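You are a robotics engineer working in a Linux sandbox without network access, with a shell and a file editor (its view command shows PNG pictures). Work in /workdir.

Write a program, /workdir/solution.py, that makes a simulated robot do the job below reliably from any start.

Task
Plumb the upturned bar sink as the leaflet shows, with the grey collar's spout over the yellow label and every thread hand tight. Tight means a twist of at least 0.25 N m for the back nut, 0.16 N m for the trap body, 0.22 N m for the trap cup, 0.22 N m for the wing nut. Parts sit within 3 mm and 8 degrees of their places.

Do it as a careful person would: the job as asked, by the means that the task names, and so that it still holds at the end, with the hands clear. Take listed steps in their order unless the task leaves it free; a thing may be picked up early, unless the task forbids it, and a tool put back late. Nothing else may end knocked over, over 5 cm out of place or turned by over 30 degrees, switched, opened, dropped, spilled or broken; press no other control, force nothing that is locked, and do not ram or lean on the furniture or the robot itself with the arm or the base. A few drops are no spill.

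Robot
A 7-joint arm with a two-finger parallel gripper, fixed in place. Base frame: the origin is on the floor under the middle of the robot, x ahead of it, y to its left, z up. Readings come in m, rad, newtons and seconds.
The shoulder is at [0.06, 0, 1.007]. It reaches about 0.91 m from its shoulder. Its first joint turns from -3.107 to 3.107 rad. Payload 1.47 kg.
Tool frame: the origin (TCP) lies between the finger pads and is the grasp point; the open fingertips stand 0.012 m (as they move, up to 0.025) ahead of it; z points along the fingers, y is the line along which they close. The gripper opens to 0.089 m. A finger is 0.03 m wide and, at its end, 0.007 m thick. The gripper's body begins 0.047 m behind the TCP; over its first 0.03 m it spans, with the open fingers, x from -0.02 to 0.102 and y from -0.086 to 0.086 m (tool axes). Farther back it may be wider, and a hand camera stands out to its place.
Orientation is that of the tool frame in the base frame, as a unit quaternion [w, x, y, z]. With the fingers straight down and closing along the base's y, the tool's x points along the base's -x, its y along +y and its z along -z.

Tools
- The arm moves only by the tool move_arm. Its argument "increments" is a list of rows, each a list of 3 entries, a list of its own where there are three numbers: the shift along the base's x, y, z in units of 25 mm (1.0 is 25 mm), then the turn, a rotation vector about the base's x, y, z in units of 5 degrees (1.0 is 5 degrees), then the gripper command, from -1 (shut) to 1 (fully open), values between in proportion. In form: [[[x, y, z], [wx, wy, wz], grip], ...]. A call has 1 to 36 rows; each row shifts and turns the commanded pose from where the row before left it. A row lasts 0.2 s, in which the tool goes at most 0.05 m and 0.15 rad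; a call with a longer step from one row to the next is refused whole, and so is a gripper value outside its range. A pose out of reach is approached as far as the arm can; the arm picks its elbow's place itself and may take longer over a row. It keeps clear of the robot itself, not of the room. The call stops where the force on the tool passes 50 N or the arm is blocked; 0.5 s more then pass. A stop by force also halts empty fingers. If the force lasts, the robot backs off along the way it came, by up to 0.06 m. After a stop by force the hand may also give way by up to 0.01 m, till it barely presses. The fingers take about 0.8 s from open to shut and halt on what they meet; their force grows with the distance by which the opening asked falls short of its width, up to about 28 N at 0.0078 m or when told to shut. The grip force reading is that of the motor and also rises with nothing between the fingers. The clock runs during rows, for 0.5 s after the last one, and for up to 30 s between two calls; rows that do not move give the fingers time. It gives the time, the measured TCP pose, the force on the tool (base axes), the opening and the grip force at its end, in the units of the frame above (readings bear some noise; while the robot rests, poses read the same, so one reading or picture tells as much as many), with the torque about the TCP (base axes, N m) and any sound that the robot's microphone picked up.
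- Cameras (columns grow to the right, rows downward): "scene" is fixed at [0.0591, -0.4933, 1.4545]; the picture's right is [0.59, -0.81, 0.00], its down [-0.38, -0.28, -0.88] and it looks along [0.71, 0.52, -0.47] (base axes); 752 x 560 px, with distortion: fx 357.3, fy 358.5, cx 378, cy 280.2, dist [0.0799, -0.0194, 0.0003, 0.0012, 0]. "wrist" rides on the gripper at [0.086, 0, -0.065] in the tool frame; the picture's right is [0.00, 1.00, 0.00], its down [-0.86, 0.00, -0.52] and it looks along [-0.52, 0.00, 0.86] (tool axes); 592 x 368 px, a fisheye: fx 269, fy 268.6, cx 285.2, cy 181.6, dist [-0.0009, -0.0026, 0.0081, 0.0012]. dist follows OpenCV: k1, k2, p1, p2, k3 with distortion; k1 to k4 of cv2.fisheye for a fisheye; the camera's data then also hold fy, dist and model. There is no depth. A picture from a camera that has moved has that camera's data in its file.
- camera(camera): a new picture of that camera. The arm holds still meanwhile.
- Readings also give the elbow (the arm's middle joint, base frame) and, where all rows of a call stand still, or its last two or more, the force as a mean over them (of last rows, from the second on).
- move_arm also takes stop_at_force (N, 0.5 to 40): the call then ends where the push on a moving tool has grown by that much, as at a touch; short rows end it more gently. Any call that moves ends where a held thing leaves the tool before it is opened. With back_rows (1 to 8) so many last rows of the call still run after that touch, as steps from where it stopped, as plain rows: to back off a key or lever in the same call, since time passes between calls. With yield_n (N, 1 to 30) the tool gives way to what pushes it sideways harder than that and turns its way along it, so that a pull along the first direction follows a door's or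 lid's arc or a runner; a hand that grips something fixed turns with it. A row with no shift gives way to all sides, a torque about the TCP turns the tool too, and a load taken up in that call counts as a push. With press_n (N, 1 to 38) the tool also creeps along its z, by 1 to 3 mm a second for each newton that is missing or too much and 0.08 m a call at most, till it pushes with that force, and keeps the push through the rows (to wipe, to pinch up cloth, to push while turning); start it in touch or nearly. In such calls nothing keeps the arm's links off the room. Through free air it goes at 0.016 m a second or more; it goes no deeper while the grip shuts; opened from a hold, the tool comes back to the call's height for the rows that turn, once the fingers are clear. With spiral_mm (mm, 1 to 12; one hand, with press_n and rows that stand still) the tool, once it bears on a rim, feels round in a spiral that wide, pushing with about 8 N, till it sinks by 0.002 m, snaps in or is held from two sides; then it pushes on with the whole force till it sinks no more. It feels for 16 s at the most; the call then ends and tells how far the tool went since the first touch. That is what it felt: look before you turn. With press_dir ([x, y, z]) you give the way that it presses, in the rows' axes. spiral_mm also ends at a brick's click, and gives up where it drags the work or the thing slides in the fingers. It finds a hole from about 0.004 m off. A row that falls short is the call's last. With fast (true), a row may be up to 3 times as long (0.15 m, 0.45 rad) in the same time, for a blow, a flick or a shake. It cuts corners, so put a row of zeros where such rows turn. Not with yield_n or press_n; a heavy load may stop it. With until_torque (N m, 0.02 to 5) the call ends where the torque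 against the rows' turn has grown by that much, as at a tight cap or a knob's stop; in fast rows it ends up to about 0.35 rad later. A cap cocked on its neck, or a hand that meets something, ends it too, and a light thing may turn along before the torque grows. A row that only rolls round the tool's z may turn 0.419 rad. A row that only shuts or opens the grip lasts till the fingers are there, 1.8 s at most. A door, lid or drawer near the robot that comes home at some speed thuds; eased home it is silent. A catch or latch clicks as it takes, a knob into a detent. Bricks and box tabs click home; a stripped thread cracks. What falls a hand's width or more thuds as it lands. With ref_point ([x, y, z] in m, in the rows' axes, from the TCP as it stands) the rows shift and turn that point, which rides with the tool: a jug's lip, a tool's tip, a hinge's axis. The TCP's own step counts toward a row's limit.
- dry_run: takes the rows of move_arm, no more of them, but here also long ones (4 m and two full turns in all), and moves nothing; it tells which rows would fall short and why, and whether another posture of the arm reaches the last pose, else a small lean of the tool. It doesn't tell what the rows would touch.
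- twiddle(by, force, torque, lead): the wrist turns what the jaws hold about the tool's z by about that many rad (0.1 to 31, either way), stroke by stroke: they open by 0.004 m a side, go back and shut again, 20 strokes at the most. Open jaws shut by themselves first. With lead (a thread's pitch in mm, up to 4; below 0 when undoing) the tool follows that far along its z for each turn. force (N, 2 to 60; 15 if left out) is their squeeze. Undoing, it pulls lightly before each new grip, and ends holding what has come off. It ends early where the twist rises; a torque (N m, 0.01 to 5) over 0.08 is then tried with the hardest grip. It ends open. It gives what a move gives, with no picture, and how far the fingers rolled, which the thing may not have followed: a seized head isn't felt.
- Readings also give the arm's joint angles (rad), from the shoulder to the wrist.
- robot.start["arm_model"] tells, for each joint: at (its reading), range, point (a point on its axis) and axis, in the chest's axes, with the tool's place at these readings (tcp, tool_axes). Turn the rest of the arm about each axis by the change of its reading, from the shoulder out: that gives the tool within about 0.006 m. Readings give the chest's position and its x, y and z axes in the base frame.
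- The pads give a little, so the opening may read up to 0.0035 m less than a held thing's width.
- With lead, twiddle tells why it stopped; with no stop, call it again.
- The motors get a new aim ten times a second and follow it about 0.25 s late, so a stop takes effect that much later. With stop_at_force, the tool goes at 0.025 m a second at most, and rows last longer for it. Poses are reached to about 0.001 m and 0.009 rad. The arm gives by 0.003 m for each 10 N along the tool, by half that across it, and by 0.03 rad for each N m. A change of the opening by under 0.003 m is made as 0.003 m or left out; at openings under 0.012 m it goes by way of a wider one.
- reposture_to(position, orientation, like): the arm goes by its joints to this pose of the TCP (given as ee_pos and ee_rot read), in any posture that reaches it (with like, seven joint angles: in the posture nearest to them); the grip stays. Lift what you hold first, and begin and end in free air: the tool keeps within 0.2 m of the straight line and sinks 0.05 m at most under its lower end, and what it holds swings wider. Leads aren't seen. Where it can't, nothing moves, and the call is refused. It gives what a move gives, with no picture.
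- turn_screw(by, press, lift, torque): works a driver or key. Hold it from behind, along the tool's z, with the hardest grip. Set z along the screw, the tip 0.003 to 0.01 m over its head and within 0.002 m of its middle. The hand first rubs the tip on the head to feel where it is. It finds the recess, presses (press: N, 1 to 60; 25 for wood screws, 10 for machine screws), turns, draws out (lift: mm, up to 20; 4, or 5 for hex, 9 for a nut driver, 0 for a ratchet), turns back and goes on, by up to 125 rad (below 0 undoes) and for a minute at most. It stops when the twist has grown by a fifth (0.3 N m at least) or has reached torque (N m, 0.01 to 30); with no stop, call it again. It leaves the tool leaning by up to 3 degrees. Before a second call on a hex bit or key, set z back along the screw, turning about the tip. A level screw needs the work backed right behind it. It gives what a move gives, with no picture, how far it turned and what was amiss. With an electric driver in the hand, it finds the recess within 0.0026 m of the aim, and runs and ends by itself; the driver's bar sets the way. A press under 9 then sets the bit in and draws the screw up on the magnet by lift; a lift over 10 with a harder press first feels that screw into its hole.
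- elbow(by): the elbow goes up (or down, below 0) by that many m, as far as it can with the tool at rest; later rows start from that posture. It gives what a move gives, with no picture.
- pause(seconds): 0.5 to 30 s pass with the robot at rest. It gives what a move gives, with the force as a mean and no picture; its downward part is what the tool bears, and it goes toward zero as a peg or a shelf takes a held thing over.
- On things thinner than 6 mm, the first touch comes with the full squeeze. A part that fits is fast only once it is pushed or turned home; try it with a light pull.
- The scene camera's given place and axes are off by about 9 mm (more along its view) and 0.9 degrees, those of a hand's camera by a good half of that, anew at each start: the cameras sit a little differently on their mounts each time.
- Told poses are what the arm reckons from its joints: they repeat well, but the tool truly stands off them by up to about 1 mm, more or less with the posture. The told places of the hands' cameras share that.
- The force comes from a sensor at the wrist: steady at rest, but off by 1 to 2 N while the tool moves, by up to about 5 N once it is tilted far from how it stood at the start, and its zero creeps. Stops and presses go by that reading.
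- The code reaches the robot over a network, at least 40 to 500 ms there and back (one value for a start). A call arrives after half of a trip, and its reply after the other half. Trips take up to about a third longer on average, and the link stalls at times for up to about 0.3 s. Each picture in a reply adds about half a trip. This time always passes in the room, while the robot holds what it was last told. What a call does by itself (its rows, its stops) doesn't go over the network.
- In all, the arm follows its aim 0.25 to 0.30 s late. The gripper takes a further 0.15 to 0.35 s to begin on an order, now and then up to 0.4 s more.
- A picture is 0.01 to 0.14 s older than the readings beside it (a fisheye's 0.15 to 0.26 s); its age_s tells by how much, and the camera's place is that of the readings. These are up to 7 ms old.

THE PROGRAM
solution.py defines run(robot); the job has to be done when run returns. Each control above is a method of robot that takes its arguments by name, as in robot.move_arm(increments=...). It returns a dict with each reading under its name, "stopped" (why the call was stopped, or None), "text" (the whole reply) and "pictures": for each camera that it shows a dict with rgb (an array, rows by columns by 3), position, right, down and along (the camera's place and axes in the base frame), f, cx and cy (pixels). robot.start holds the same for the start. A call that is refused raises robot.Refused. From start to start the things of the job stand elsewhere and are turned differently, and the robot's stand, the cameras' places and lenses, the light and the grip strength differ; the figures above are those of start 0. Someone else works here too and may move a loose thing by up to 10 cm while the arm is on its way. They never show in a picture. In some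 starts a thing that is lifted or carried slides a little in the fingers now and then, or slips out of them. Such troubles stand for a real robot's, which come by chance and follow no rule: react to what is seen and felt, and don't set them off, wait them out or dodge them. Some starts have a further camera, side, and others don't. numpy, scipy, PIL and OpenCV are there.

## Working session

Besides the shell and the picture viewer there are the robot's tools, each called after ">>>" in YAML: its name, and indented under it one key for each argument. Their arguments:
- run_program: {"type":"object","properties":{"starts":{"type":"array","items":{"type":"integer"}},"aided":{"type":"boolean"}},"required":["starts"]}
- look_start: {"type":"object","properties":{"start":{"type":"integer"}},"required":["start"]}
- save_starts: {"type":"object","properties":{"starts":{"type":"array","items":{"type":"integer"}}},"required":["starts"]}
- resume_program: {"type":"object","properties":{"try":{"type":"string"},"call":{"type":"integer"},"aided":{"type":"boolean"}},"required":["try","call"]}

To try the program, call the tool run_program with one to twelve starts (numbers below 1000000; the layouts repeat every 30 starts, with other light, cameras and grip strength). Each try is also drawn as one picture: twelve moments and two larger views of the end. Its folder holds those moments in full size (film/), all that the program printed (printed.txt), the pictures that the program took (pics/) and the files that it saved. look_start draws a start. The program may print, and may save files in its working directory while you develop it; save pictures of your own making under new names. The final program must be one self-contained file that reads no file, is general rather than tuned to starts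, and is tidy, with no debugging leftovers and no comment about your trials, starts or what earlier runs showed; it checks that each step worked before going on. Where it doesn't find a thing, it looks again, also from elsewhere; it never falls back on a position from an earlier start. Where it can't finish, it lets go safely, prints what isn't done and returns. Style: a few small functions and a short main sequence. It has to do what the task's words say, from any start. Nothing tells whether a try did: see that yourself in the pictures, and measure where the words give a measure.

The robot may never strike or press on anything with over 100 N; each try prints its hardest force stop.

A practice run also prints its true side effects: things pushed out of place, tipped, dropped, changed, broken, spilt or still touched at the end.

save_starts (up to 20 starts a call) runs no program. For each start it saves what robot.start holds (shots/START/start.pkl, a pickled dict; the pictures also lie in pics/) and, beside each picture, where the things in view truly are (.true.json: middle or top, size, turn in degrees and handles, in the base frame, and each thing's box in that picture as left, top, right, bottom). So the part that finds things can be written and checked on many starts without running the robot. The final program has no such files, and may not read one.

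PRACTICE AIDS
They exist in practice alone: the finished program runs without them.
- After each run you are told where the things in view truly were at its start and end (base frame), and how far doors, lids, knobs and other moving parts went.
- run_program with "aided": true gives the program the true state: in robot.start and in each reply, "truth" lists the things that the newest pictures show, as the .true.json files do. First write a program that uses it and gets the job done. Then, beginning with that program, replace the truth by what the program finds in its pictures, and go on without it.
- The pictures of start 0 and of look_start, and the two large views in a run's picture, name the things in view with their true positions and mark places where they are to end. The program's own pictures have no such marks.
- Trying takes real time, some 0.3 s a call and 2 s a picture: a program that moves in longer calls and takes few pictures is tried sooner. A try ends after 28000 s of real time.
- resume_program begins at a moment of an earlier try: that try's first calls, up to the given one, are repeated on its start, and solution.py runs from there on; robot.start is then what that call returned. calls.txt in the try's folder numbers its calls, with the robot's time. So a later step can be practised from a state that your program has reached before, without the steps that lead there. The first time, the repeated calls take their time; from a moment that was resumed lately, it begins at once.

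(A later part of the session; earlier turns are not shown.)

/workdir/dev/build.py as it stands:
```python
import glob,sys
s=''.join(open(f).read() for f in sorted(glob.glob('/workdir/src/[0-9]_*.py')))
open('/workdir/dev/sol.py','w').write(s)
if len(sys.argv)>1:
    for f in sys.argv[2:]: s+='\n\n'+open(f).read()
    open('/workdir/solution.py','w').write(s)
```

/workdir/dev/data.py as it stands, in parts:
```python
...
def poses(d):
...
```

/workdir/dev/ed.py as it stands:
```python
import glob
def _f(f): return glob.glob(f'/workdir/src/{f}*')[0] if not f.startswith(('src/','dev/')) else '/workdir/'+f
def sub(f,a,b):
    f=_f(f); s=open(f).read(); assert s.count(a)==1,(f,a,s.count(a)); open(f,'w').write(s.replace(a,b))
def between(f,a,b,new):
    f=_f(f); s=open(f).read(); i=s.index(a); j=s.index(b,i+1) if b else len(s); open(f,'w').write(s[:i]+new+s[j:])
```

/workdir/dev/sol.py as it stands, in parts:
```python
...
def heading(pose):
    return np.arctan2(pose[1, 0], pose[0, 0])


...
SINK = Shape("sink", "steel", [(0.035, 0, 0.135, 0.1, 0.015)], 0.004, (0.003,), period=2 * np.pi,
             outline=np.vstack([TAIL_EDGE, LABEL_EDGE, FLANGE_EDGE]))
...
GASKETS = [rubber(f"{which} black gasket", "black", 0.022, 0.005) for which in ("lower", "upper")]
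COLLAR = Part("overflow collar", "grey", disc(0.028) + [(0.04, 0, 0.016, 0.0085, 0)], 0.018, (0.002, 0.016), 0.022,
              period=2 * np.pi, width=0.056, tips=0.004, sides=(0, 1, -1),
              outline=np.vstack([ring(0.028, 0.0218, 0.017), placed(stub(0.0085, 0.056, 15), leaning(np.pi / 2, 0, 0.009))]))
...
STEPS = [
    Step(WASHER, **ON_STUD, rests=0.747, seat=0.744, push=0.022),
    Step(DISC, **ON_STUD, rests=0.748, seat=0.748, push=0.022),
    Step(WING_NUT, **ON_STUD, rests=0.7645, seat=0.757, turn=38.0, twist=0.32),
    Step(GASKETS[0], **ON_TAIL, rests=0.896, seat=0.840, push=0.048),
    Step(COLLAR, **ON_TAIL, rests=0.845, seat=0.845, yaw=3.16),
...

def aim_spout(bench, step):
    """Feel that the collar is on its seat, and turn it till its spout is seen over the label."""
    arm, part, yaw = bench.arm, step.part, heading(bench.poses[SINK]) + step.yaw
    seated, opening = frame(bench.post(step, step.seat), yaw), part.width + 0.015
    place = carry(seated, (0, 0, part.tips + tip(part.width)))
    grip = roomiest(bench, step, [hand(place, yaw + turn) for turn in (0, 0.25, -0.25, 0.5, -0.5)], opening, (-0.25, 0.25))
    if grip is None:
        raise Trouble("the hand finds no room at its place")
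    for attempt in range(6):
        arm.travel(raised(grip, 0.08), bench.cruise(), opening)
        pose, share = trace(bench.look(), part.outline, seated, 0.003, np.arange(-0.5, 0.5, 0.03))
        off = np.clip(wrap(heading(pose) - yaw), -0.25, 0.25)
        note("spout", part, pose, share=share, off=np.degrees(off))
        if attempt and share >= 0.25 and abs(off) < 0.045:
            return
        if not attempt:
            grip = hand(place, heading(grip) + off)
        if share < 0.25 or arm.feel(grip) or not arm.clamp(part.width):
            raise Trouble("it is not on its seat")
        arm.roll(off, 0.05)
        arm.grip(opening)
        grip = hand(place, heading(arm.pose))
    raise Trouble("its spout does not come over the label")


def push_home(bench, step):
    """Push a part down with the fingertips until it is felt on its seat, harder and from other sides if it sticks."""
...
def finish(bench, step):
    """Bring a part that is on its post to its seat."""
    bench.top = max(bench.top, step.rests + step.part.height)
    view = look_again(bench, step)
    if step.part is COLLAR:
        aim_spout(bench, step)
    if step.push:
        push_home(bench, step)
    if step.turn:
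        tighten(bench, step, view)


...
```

View /tmp/a.png

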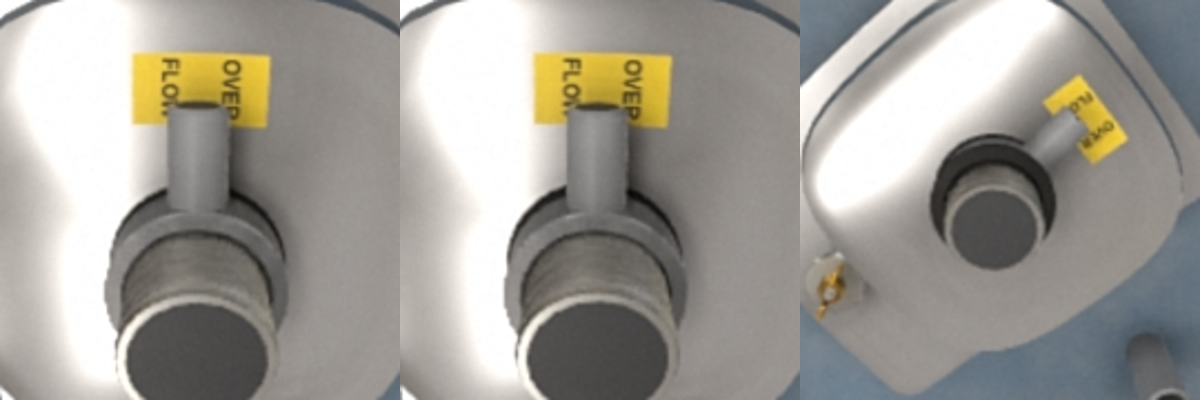

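```bash
cd /workdir; cp -r src /tmp/src_068; cd dev && cat > p.py <<'E'
from ed import *
sub('6_','''def aim_spout(bench, step):
    """Feel that the collar is on its seat, and turn it till its spout is seen over the label."""
    arm, part, yaw = bench.arm, step.part, heading(bench.poses[SINK]) + step.yaw
''','''def aim_spout(bench, felt):
    """Feel that the collar is on its seat, unless that has been felt, and turn it till its spout is seen over the label."""
    step = next(step for step in STEPS if step.part is COLLAR)
    arm, part, yaw = bench.arm, step.part, heading(bench.poses[SINK]) + step.yaw
''')
sub('6_','if attempt and share >= 0.25','if (felt or attempt) and share >= 0.25')
sub('6_','''    if step.part is COLLAR:
        aim_spout(bench, step)
    if step.push:
        push_home(bench, step)
''','''    if step.push:
        push_home(bench, step)
    if step.part in (COLLAR, GASKETS[1]):       # the push on the upper gasket may turn the collar under it
        aim_spout(bench, felt=step.part is not COLLAR)
''')
E
python3 p.py; cat > three.py <<'E'
STEPS[:] = STEPS[3:6]
_aim=aim_spout
def aim_spout(bench,felt):
    _aim(bench,felt)
    if felt:
        for y in (3.3,3.0,3.16):
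            STEPS[1].yaw=y; _aim(bench,felt)
E
cd ..; python3 dev/build.py x dev/shim.py dev/three.py
```

```text
(no output)
```

>>> run_program:
  starts: [425,409,404,428,420]
  aided: true

```text
start 425: the program ran to its end; ended at 485 s after 315 calls; force stops 0; side effects: none; picture: runs/071_start425/film.png
truly, at the start (base frame, m): bar sink middle [0.482, 0.12, 0.818], turned -90.0 degrees; black gasket middle [0.371, 0.468, 0.758], turned -86.0 degrees; overflow collar middle [0.555, 0.413, 0.749], turned 117.0 degrees; black gasket middle [0.377, 0.392, 0.758], turned -86.0 degrees; dip tube middle [0.681, 0.148, 0.777], turned 128.0 degrees; red seal middle [0.447, 0.474, 0.758], turned -86.0 degrees; blue washer middle [0.453, 0.398, 0.758], turned -86.0 degrees; clamp disc middle [0.649, -0.109, 0.744], turned -94.0 degrees; back nut middle [0.589, 0.547, 0.746], turned -132.0 degrees; trap body middle [0.507, -0.175, 0.765], turned -113.0 degrees; trap cup middle [0.353, -0.127, 0.768], turned -174.0 degrees; wing nut middle [0.324, 0.047, 0.75], turned -100.0 degrees; seal rest middle [0.412, 0.433, 0.748], turned -86.0 degrees
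truly, at the end (base frame, m): bar sink middle [0.482, 0.12, 0.818], turned -90.0 degrees; black gasket middle [0.482, 0.154, 0.865], turned 167.0 degrees; overflow collar middle [0.482, 0.168, 0.854], turned -89.0 degrees; black gasket middle [0.482, 0.155, 0.842], turned 125.0 degrees; dip tube middle [0.681, 0.148, 0.777], turned 128.0 degrees; red seal middle [0.447, 0.474, 0.758], turned -86.0 degrees; blue washer middle [0.452, 0.398, 0.758], turned -86.0 degrees; clamp disc middle [0.649, -0.109, 0.744], turned -94.0 degrees; back nut middle [0.589, 0.547, 0.746], turned -132.0 degrees; trap body middle [0.507, -0.175, 0.765], turned -113.0 degrees; trap cup middle [0.353, -0.127, 0.768], turned -174.0 degrees; wing nut middle [0.324, 0.047, 0.75], turned -100.0 degrees; seal rest middle [0.412, 0.433, 0.748], turned -86.0 degrees; waste leaflet middle [0.863, 0.126, 0.873], turned -103.0 degrees
upper black gasket: its spout does not come over the label
All parts are fitted.

start 409: the program ran to its end; ended at 2210 s after 1130 calls; force stops 0; side effects: none; picture: runs/071_start409/film.png
truly, at the start (base frame, m): bar sink middle [0.556, 0.165, 0.818], turned 3.0 degrees; black gasket middle [0.543, 0.462, 0.758], turned -103.0 degrees; overflow collar middle [0.748, 0.383, 0.749], turned 107.0 degrees; black gasket middle [0.526, 0.388, 0.758], turned -103.0 degrees; dip tube middle [0.473, -0.053, 0.777], turned -123.0 degrees; red seal middle [0.617, 0.445, 0.758], turned -103.0 degrees; blue washer middle [0.6, 0.371, 0.758], turned -103.0 degrees; clamp disc middle [0.675, -0.066, 0.744], turned 127.0 degrees; back nut middle [0.553, 0.577, 0.746], turned -157.0 degrees; trap body middle [0.448, -0.159, 0.765], turned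 -151.0 degrees; trap cup middle [0.76, -0.086, 0.768], turned -109.0 degrees; wing nut middle [0.734, -0.208, 0.75], turned 2.0 degrees; seal rest middle [0.572, 0.417, 0.748], turned -103.0 degrees
truly, at the end (base frame, m): bar sink middle [0.556, 0.165, 0.818], turned 3.0 degrees; black gasket middle [0.521, 0.163, 0.842], turned 97.0 degrees; overflow collar middle [0.507, 0.162, 0.854], turned 5.0 degrees; black gasket middle [0.52, 0.163, 0.865], turned 81.0 degrees; dip tube middle [0.473, -0.053, 0.777], turned -123.0 degrees; red seal middle [0.617, 0.446, 0.758], turned -103.0 degrees; blue washer middle [0.6, 0.371, 0.758], turned -103.0 degrees; clamp disc middle [0.675, -0.066, 0.744], turned 127.0 degrees; back nut middle [0.553, 0.577, 0.746], turned -157.0 degrees; trap body middle [0.448, -0.159, 0.765], turned -151.0 degrees; trap cup middle [0.76, -0.086, 0.768], turned -109.0 degrees; wing nut middle [0.734, -0.208, 0.75], turned 2.0 degrees; seal rest middle [0.572, 0.417, 0.748], turned -103.0 degrees
upper black gasket: its spout does not come over the label
upper black gasket: a pose is out of reach
upper black gasket: its spout does not come over the label
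upper black gasket: a pose is out of reach
upper black gasket: a pose is out of reach
upper black gasket: its spout does not come over the label
upper black gasket: a pose is out of reach
upper black gasket: a pose is out of reach
upper black gasket: a pose is out of reach
upper black gasket: a pose is out of reach
Not done: upper black gasket

start 404: the program ran to its end; ended at 602 s after 363 calls; force stops 0; side effects: none; picture: runs/071_start404/film.png
truly, at the start (base frame, m): bar sink middle [0.46, 0.238, 0.818], turned -86.0 degrees; black gasket middle [0.388, 0.559, 0.758], turned -87.0 degrees; overflow collar middle [0.709, 0.523, 0.749], turned -28.0 degrees; black gasket middle [0.391, 0.484, 0.758], turned -87.0 degrees; dip tube middle [0.541, -0.162, 0.777], turned -19.0 degrees; red seal middle [0.464, 0.563, 0.758], turned -87.0 degrees; blue washer middle [0.467, 0.487, 0.758], turned -87.0 degrees; clamp disc middle [0.465, -0.041, 0.744], turned 72.0 degrees; back nut middle [0.581, 0.498, 0.746], turned -122.0 degrees; trap body middle [0.631, -0.062, 0.765], turned 104.0 degrees; trap cup middle [0.343, -0.014, 0.768], turned 170.0 degrees; wing nut middle [0.646, 0.188, 0.75], turned 145.0 degrees; seal rest middle [0.427, 0.523, 0.748], turned -87.0 degrees
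truly, at the end (base frame, m): bar sink middle [0.459, 0.237, 0.818], turned -86.0 degrees; black gasket middle [0.456, 0.273, 0.865], turned 109.0 degrees; overflow collar middle [0.454, 0.286, 0.854], turned -86.0 degrees; black gasket middle [0.456, 0.272, 0.842], turned 113.0 degrees; dip tube middle [0.541, -0.162, 0.777], turned -19.0 degrees; red seal middle [0.464, 0.563, 0.758], turned -87.0 degrees; blue washer middle [0.467, 0.487, 0.758], turned -87.0 degrees; clamp disc middle [0.465, -0.041, 0.744], turned 72.0 degrees; back nut middle [0.581, 0.498, 0.746], turned -122.0 degrees; trap body middle [0.631, -0.062, 0.765], turned 104.0 degrees; trap cup middle [0.343, -0.014, 0.768], turned 170.0 degrees; wing nut middle [0.646, 0.188, 0.75], turned 145.0 degrees; seal rest middle [0.427, 0.523, 0.748], turned -87.0 degrees
overflow collar: the lift was stopped (stopped in row 4: the held thing left the tool; the commanded pose is now the measured one)
overflow collar: it sits askew in the fingers
All parts are fitted.

start 428: the program ran to its end; ended at 437 s after 231 calls; force stops 0; side effects: none; picture: runs/071_start428/film.png
truly, at the start (base frame, m): bar sink middle [0.454, 0.063, 0.818], turned -167.0 degrees; black gasket middle [0.376, 0.346, 0.758], turned -73.0 degrees; overflow collar middle [0.632, 0.299, 0.749], turned 40.0 degrees; black gasket middle [0.399, 0.273, 0.758], turned -73.0 degrees; dip tube middle [0.696, -0.173, 0.777], turned -43.0 degrees; red seal middle [0.449, 0.369, 0.758], turned -73.0 degrees; blue washer middle [0.471, 0.296, 0.758], turned -73.0 degrees; clamp disc middle [0.679, 0.008, 0.744], turned -151.0 degrees; back nut middle [0.715, 0.448, 0.746], turned -3.0 degrees;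 trap body middle [0.458, -0.172, 0.765], turned -108.0 degrees; trap cup middle [0.574, -0.154, 0.768], turned 168.0 degrees; wing nut middle [0.535, -0.288, 0.75], turned 146.0 degrees
truly, at the end (base frame, m): bar sink middle [0.454, 0.063, 0.818], turned -167.0 degrees; black gasket middle [0.489, 0.071, 0.842], turned 118.0 degrees; overflow collar middle [0.501, 0.074, 0.854], turned -165.0 degrees; black gasket middle [0.489, 0.071, 0.865], turned 119.0 degrees; dip tube middle [0.696, -0.173, 0.777], turned -43.0 degrees; red seal middle [0.449, 0.369, 0.758], turned -73.0 degrees; blue washer middle [0.472, 0.296, 0.758], turned -73.0 degrees; clamp disc middle [0.679, 0.008, 0.744], turned -151.0 degrees; back nut middle [0.715, 0.448, 0.746], turned -3.0 degrees; trap body middle [0.458, -0.172, 0.765], turned -108.0 degrees; trap cup middle [0.574, -0.154, 0.768], turned 168.0 degrees; wing nut middle [0.535, -0.288, 0.75], turned 146.0 degrees; seal rest middle [0.424, 0.321, 0.748], turned -73.0 degrees; waste leaflet middle [0.854, 0.115, 0.873], turned -82.0 degrees
All parts are fitted.

start 420: the program ran to its end; ended at 1479 s after 731 calls; force stops 0; side effects: none; picture: runs/071_start420/film.png
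truly, at the start (base frame, m): bar sink middle [0.669, 0.109, 0.818], turned 85.0 degrees; black gasket middle [0.462, 0.439, 0.758], turned -86.0 degrees; overflow collar middle [0.688, 0.331, 0.749], turned -160.0 degrees; black gasket middle [0.468, 0.363, 0.758], turned -86.0 degrees; dip tube middle [0.599, -0.136, 0.777], turned 4.0 degrees; red seal middle [0.538, 0.445, 0.758], turned -86.0 degrees; blue washer middle [0.543, 0.369, 0.758], turned -86.0 degrees; clamp disc middle [0.66, -0.232, 0.744], turned -144.0 degrees; back nut middle [0.677, 0.454, 0.746], turned 168.0 degrees; trap body middle [0.706, -0.114, 0.765], turned 11.0 degrees; trap cup middle [0.507, -0.146, 0.768], turned 95.0 degrees; wing nut middle [0.483, -0.233, 0.75], turned 23.0 degrees
truly, at the end (base frame, m): bar sink middle [0.669, 0.108, 0.818], turned 85.0 degrees; black gasket middle [0.666, 0.074, 0.865], turned 70.0 degrees; overflow collar middle [0.665, 0.059, 0.854], turned 86.0 degrees; black gasket middle [0.667, 0.074, 0.842], turned 111.0 degrees; dip tube middle [0.599, -0.136, 0.777], turned 4.0 degrees; red seal middle [0.538, 0.445, 0.758], turned -86.0 degrees; blue washer middle [0.543, 0.369, 0.758], turned -86.0 degrees; clamp disc middle [0.66, -0.232, 0.744], turned -144.0 degrees; back nut middle [0.677, 0.454, 0.746], turned 168.0 degrees; trap body middle [0.706, -0.114, 0.765], turned 11.0 degrees; trap cup middle [0.507, -0.146, 0.768], turned 95.0 degrees; wing nut middle [0.483, -0.233, 0.75], turned 23.0 degrees; waste leaflet middle [0.972, 0.126, 0.873], turned -104.0 degrees; seal rest middle [0.503, 0.404, 0.748], turned -86.0 degrees
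upper black gasket: its spout does not come over the label
upper black gasket: its spout does not come over the label
upper black gasket: its spout does not come over the label
upper black gasket: its spout does not come over the label
All parts are fitted.
```

```bash
cd /workdir; for d in runs/071_*; do echo $d; grep -E "^## spout|^@@" $d/log.txt | sed -E 's/## spout overflow collar //; s/at \[[^]]*\] yaw [-0-9.]* //; s/ tilt 0//' | tr '\n' ';' | tr -s ' '; echo; done
```

```text
runs/071_start404
@@ overflow collar: the lift was stopped (stopped in row 4: the held thing left the tool; the commanded pose is now the measured one);@@ overflow collar: it sits askew in the fingers;share=0.48 off=-0.26 ERR [-1.2 0.7 0. ] -1.1;share=0.47 off=-0.3 ERR [-0.8 0.7 0. ] -1.1;share=0.33 off=2.52 ERR [-0.4 0.9 0. ] -0.6;share=0.34 off=-5.49 ERR [-0.3 0.8 0. ] -0.6;share=0.4 off=-1.26 ERR [-0.9 0.9 0. ] -1.3;share=0.4 off=14.32 ERR [-0.8 0.9 0. ] -1.2;share=0.42 off=2.32 ERR [-0.3 1.1 0. ] -0.9;share=0.37 off=-6.78 ERR [-0.1 1.1 0. ] -0.9;share=0.41 off=0.32 ERR [-0.5 0.8 0. ] -0.8;@@ All parts are fitted.;
runs/071_start409
share=0.46 off=-0.08 ERR [-0.2 0.7 -0. ] -0.6;share=0.47 off=-0.52 ERR [-0.6 0.3 -0. ] -1.0;share=0.37 off=-0.93 ERR [-0.4 -0.1 -0. ] -1.3;share=0.37 off=-9.05 ERR [-0.2 -0.1 -0. ] -1.4;share=0.36 off=-8.98 ERR [-0.7 -0.1 -0. ] -1.3;share=0.32 off=-8.47 ERR [-0.3 0.2 -0. ] -0.8;share=0.32 off=-7.26 ERR [-1.9 0.7 -0. ] -0.6;share=0.34 off=-5.55 ERR [-1. 1.9 -0. ] 1.1;share=0.34 off=-5.39 ERR [-1.3 1.6 -0. ] 1.3;@@ upper black gasket: its spout does not come over the label;share=0.38 off=-5.63 ERR [-0.2 0.9 0. ] -0.0;share=0.35 off=0.16 ERR [-1.8 0.8 0. ] 0.8;share=0.32 off=0.5 ERR [-1.3 1.2 0. ] 1.1;share=0.35 off=14.32 ERR [-1.7 0.9 0. ] 0.9;share=0.36 off=14.32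 ERR [-1.8 1.3 0. ] 1.6;share=0.34 off=14.32 ERR [-1.1 1.9 0. ] 1.7;share=0.35 off=5.36 ERR [0. 0.6 0. ] -0.2;share=0.34 off=0.04 ERR [0.1 0.2 0. ] 0.5;share=0.36 off=-8.78 ERR [-0.5 0.7 0. ] 0.8;share=0.36 off=-10.01 ERR [-0.2 -0.8 0. ] -1.4;share=0.37 off=-8.15 ERR [0. 1.5 0. ] 0.4;share=0.38 off=-8.43 ERR [0. 1.3 0. ] 0.2;@@ upper black gasket: a pose is out of reach;share=0.36 off=-9.86 ERR [-0.6 -0.6 0. ] -1.3;share=0.38 off=-7.53 ERR [-0.8 1.2 0. ] 0.0;share=0.37 off=-4.14 ERR [0.2 0.8 0. ] 0.4;share=0.33 off=0.06 ERR [-0. 0.7 0. ] -0.4;share=0.4 off=-8.62 ERR [0.2 0.2 0. ] -1.0;share=0.36 off=-7.94 ERR [-0.8 1.2 0. ] 0.6;share=0.34 off=-7.85 ERR [-0.8 1.3 0. ] 0.7;share=0.34 off=-8.44 ERR [-0.6 0.6 0. ] 0.1;share=0.28 off=-6.9 ERR [-2. 0.7 0. ] 0.7;share=0.36 off=-6.45 ERR [-0.9 1.1 0. ] 1.1;@@ upper black gasket: its spout does not come over the label;share=0.41 off=-7.86 ERR [-0.5 0.4 0. ] -0.2;share=0.34 off=0.73 ERR [0. 0.5 0. ] 0.3;share=0.32 off=1.03 ERR [0.1 0.6 0. ] 0.6;share=0.34 off=14.32 ERR [-0. 0.5 0. ] 0.6;share=0.36 off=11.82 ERR [-0.2 0.1 0. ] 0.2;share=0.33 off=-0.19 ERR [-0.4 -0.5 0. ] -0.8;share=0.35 off=-9.77 ERR [-0.6 -1. 0. ] -1.2;share=0.36 off=-9.01 ERR [-0.4 -0.1 0. ] -0.4;share=0.38 off=-6.84 ERR [-0.1 0.2 0. ] -0.3;share=0.35 off=-6.2 ERR [-0.4 1. 0. ] 0.4;share=0.36 off=-6.29 ERR [-0.7 0.8 0. ] 0.3;@@ upper black gasket: a pose is out of reach;share=0.33 off=-7.4 ERR [-0.4 -0.1 0. ] -0.8;share=0.35 off=-7.1 ERR [-0.4 0.1 0. ] -0.5;share=0.37 off=-6.85 ERR [-0.2 0.1 0. ] -0.2;share=0.35 off=-6.02 ERR [-0.3 0.6 0. ] 0.6;share=0.39 off=-6.29 ERR [-0.4 0.5 0. ] 0.3;@@ upper black gasket: a pose is out of reach;share=0.33 off=-7.01 ERR [-0.3 -0.2 0. ] -0.5;share=0.36 off=-6.44 ERR [-0.2 0.3 0. ] 0.1;share=0.4 off=-5.97 ERR [-0. 0.1 0. ] -0.4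;share=0.37 off=-5.88 ERR [-0.2 0. 0. ] -0.3;share=0.37 off=-6.03 ERR [0.1 0. 0. ] -0.5;share=0.35 off=-5.65 ERR [-0.2 0.2 0. ] -0.1;@@ upper black gasket: its spout does not come over the label;share=0.35 off=-6.49 ERR [-0.2 -0.7 0. ] -1.0;share=0.36 off=-5.16 ERR [-0. -0.3 0. ] -0.6;share=0.34 off=-1.26 ERR [-0.4 -0.2 0. ] -0.7;share=0.38 off=-9.98 ERR [-0.3 -0.4 0. ] -1.4;share=0.36 off=-8.89 ERR [-0.2 0.3 0. ] -0.3;share=0.35 off=-8.94 ERR [-0.2 0.4 0. ] -0.4;share=0.36 off=-7.91 ERR [-0.4 0.8 0. ] 0.6;share=0.38 off=-8.02 ERR [-0.5 1.2 0. ] 0.5;@@ upper black gasket: a pose is out of reach;share=0.41 off=-8.69 ERR [-0.7 -0.2 0. ] -0.1;share=0.38 off=-0.58 ERR [0. 0.4 0. ] -1.0;share=0.36 off=-0.47 ERR [-0. 0.5 0. ] -0.9;share=0.34 off=14.32 ERR [-0.2 0.3 0. ] -1.0;share=0.37 off=14.32 ERR [-0.1 -0.5 0. ] -1.0;share=0.39 off=14.32 ERR [ 0.3 -0. 0. ] -0.9;share=0.35 off=4.96 ERR [-0.4 -0.2 0. ] -1.6;share=0.35 off=-0.88 ERR [-0. -1.2 0. ] -1.4;share=0.34 off=-10.04 ERR [-0.4 -1. 0. ] -1.4;share=0.34 off=-9.35 ERR [-0.1 -0.8 0. ] -1.7;share=0.3 off=-8.73 ERR [0. 0.4 0. ] -1.1;share=0.36 off=-8.26 ERR [-0.1 0.3 0. ] -0.7;@@ upper black gasket: a pose is out of reach;share=0.37 off=-8.46 ERR [-0.7 0.3 0. ] -1.0;share=0.35 off=-8.46 ERR [-0.8 0.3 0. ] -0.9;share=0.36 off=-8.83 ERR [-0.8 -0. 0. ] -1.3;share=0.35 off=-6.01 ERR [0.1 1.9 0. ] 1.5;share=0.37 off=-8.5 ERR [-0.1 -0.1 0. ] -1.0;@@ upper black gasket: a pose is out of reach;share=0.38 off=-7.76 ERR [-0.8 0. 0. ] -1.2;share=0.35 off=-2.92 ERR [-2.2 1. 0. ] -0.3;share=0.31 off=-0.77 ERR [-1.5 0.3 0. ] -1.2;share=0.3 off=-9.2 ERR [-1. -0.2 0. ] -1.6;share=0.38 off=-8.8 ERR [-0.6 0.2 0. ] -1.2;share=0.35 off=-9.05 ERR [-0.6 -0.6 0. ] -1.4;share=0.32 off=-8.79 ERR [-0.5 -0.8 0. ] -1.2;share=0.34 off=-8.08 ERR [-0.6 0.5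 0. ] -0.5;@@ upper black gasket: a pose is out of reach;@@ Not done: upper black gasket;
runs/071_start420
share=0.48 off=0.08 ERR [ 0.2 -0.6 -0. ] 0.5;share=0.5 off=-0.45 ERR [-0.1 -0.6 -0. ] -0.1;share=0.31 off=-0.71 ERR [ 0.5 -1.1 -0. ] -0.3;share=0.36 off=-10.03 ERR [ 1.3 -0.6 -0. ] -1.6;share=0.36 off=-7.69 ERR [ 0.1 -0.6 -0. ] -0.3;share=0.4 off=-3.82 ERR [-0.5 -0.3 -0. ] 0.6;share=0.39 off=-2.45 ERR [-0.5 -1.6 -0. ] 0.9;share=0.37 off=14.32 ERR [-0.7 -1.1 -0. ] 1.0;share=0.29 off=4.48 ERR [-0.5 0.6 -0. ] -4.3;share=0.37 off=8.39 ERR [-0.2 -0.9 -0. ] -0.4;share=0.32 off=8.84 ERR [-0.6 -0.4 -0. ] 0.0;share=0.34 off=7.09 ERR [ 0.3 -0.5 -0. ] -0.7;share=0.38 off=6.65 ERR [ 0.6 -0.3 -0. ] -1.2;@@ upper black gasket: its spout does not come over the label;share=0.29 off=8.07 ERR [-0.1 -0.9 0. ] 0.3;share=0.3 off=-3.4 ERR [0.1 0.4 0. ] -3.2;share=0.33 off=3.56 ERR [-0.6 -0.8 0. ] 0.8;share=0.32 off=-3.49 ERR [-0.3 0. 0. ] -3.3;share=0.33 off=3.29 ERR [-0.7 -1.1 0. ] 0.5;share=0.27 off=-5.1 ERR [0.5 0.4 0. ] -4.9;@@ upper black gasket: its spout does not come over the label;share=0.3 off=3.32 ERR [ 1.4 -1.3 0. ] -1.5;share=0.3 off=5.51 ERR [0.4 0.4 0. ] 3.7;share=0.28 off=-7.22 ERR [-0. 0.7 0. ] -3.0;share=0.33 off=8.03 ERR [-0.1 0.3 0. ] 5.2;share=0.3 off=-8.82 ERR [0.5 0.1 0. ] -3.6;share=0.29 off=3.83 ERR [0.1 0.5 0. ] 0.0;@@ upper black gasket: its spout does not come over the label;share=0.29 off=-4.0 ERR [ 0.4 -0.2 0. ] -3.9;share=0.28 off=7.45 ERR [0.4 0.8 0. ] 3.5;share=0.3 off=-8.99 ERR [0.6 0.1 0. ] -4.9;share=0.31 off=5.59 ERR [-0.2 -1.1 0. ] 0.7;share=0.3 off=-5.95 ERR [1.1 1.1 0. ] -4.9;share=0.34 off=4.71 ERR [ 0.3 -1.3 0. ] -0.2;@@ upper black gasket: its spout does not come over the label;share=0.25 off=-2.69 ERR [0.2 0.6 0. ] -2.6;share=0.33 off=3.31 ERR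 [-0.7 -0.8 0. ] 0.4;share=0.33 off=-0.02 ERR [-0.4 -1. 0. ] 0.1;share=0.33 off=-14.32 ERR [ 0.4 -1. 0. ] -1.1;share=0.37 off=-2.8 ERR [-0.8 -1.1 0. ] 0.5;share=0.37 off=0.04 ERR [ 0. -1. 0.] 0.3;share=0.28 off=14.32 ERR [0.1 0.2 0. ] 3.5;share=0.31 off=3.62 ERR [-0.6 -0.4 0. ] 0.7;share=0.33 off=-0.09 ERR [-0.6 -0.6 0. ] 1.0;share=0.39 off=-9.07 ERR [-0.7 -0.2 0. ] 1.2;share=0.32 off=0.45 ERR [-0.4 -0.7 0. ] 0.7;@@ All parts are fitted.;
runs/071_start425
share=0.48 off=-5.59 ERR [-0.2 0.7 0. ] -0.4;share=0.48 off=-0.32 ERR [0.2 0.4 0. ] -0.1;share=0.4 off=-0.13 ERR [-0.4 0.8 -0. ] -0.1;share=0.38 off=-7.78 ERR [-0.4 0.7 -0. ] 0.3;share=0.38 off=-7.55 ERR [-0.2 0.8 -0. ] 0.5;share=0.37 off=-7.5 ERR [-0.1 0.7 -0. ] 0.6;share=0.39 off=-6.96 ERR [ 0.1 0.5 -0. ] 0.1;share=0.38 off=-6.43 ERR [ 0.8 0.7 -0. ] 0.6;share=0.36 off=-6.49 ERR [ 0.4 0.3 -0. ] 0.6;@@ upper black gasket: its spout does not come over the label;share=0.4 off=-6.73 ERR [0.4 0.8 0. ] 0.4;share=0.4 off=-0.65 ERR [-0.1 0.8 0. ] -0.5;share=0.44 off=-0.86 ERR [-0.4 0.6 0. ] -0.7;share=0.4 off=14.32 ERR [-0.4 0.5 0. ] -0.7;share=0.43 off=2.24 ERR [0.1 0.3 0. ] -0.8;share=0.39 off=-6.58 ERR [0.3 0.8 0. ] -0.5;share=0.44 off=-0.03 ERR [-0.5 0.9 0. ] 0.1;@@ All parts are fitted.;
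runs/071_start428
share=0.45 off=-0.79 ERR [1.2 0.5 0. ] -0.2;share=0.48 off=0.09 ERR [1.1 0.6 0. ] -0.3;share=0.32 off=0.34 ERR [3.1 1. 0. ] -0.1;share=0.37 off=-7.83 ERR [1.1 0.7 0. ] -0.3;share=0.35 off=-0.86 ERR [0.4 1.2 0. ] -1.3;share=0.39 off=14.32 ERR [0.5 0. 0. ] -0.3;share=0.35 off=1.65 ERR [0.9 0.8 0. ] -2.0;share=0.42 off=-7.54 ERR [0.6 1.1 0. ] -2.0;share=0.36 off=0.31 ERR [1.2 1.4 0. ] -1.1;@@ All parts are fitted.;
```

```bash
cd /workdir; ls; ls src dev /tmp/src_068; diff -r src /tmp/src_068; cp /tmp/final_068.py /workdir/solution.py; wc -l solution.py
```

```text
dev
pics
runs
shots
solution.py
src
start0
/tmp/src_068:
1_model.py
2_sight.py
3_arm.py
4_bench.py
5_pick.py
6_fit.py

dev:
ba.py
base.py
build.py
cal.pkl
cam.py
d1.npy
d1b.npy
data.py
disc.pkl
drops.py
drops2.py
drops3.py
drops4.py
ed.py
exp.py
final.py
first3.py
head.py
kin.py
lay.py
leaf.py
lg.py
m2.py
m3.py
meas.py
off.py
p.py
par.py
pops.py
pops2.py
q.py
rel.py
rings.py
sheet.py
shim.py
show.py
slips.py
sol.py
start1.py
sum.py
t.py
t1.py
t10.py
t11.py
t12.py
t13.py
t14.py
t15.py
t16.py
t17.py
t18.py
t19.py
t2.py
t20.py
t21.py
t22.py
t23.py
t23b.py
t24.py
t25.py
t26.py
t27.py
t28.py
t29.py
t3.py
t30.py
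t31.py
t32.py
t33.py
t34.py
t35.py
t36.py
t37.py
t38.py
t39.py
t4.py
t40.py
t5.py
t6.py
t7.py
t8.py
t9.py
tab.py
tables.pkl
three.py
turns.py
two.py
v0.py
v1.py
vis.py
wing.pkl
x1.py
x2.py

src:
1_model.py
2_sight.py
3_arm.py
4_bench.py
5_pick.py
6_fit.py
diff -r src/6_fit.py /tmp/src_068/6_fit.py
166,168c166,167
< def aim_spout(bench, felt):
<     """Feel that the collar is on its seat, unless that has been felt, and turn it till its spout is seen over the label."""
<     step = next(step for step in STEPS if step.part is COLLAR)
---
> def aim_spout(bench, step):
>     """Feel that the collar is on its seat, and turn it till its spout is seen over the label."""
180c179
<         if (felt or attempt) and share >= 0.25 and abs(off) < 0.045:
---
>         if attempt and share >= 0.25 and abs(off) < 0.045:
325a325,326
>     if step.part is COLLAR:
>         aim_spout(bench, step)
328,329d328
<     if step.part in (COLLAR, GASKETS[1]):       # the push on the upper gasket may turn the collar under it
<         aim_spout(bench, felt=step.part is not COLLAR)
1668 solution.py
```

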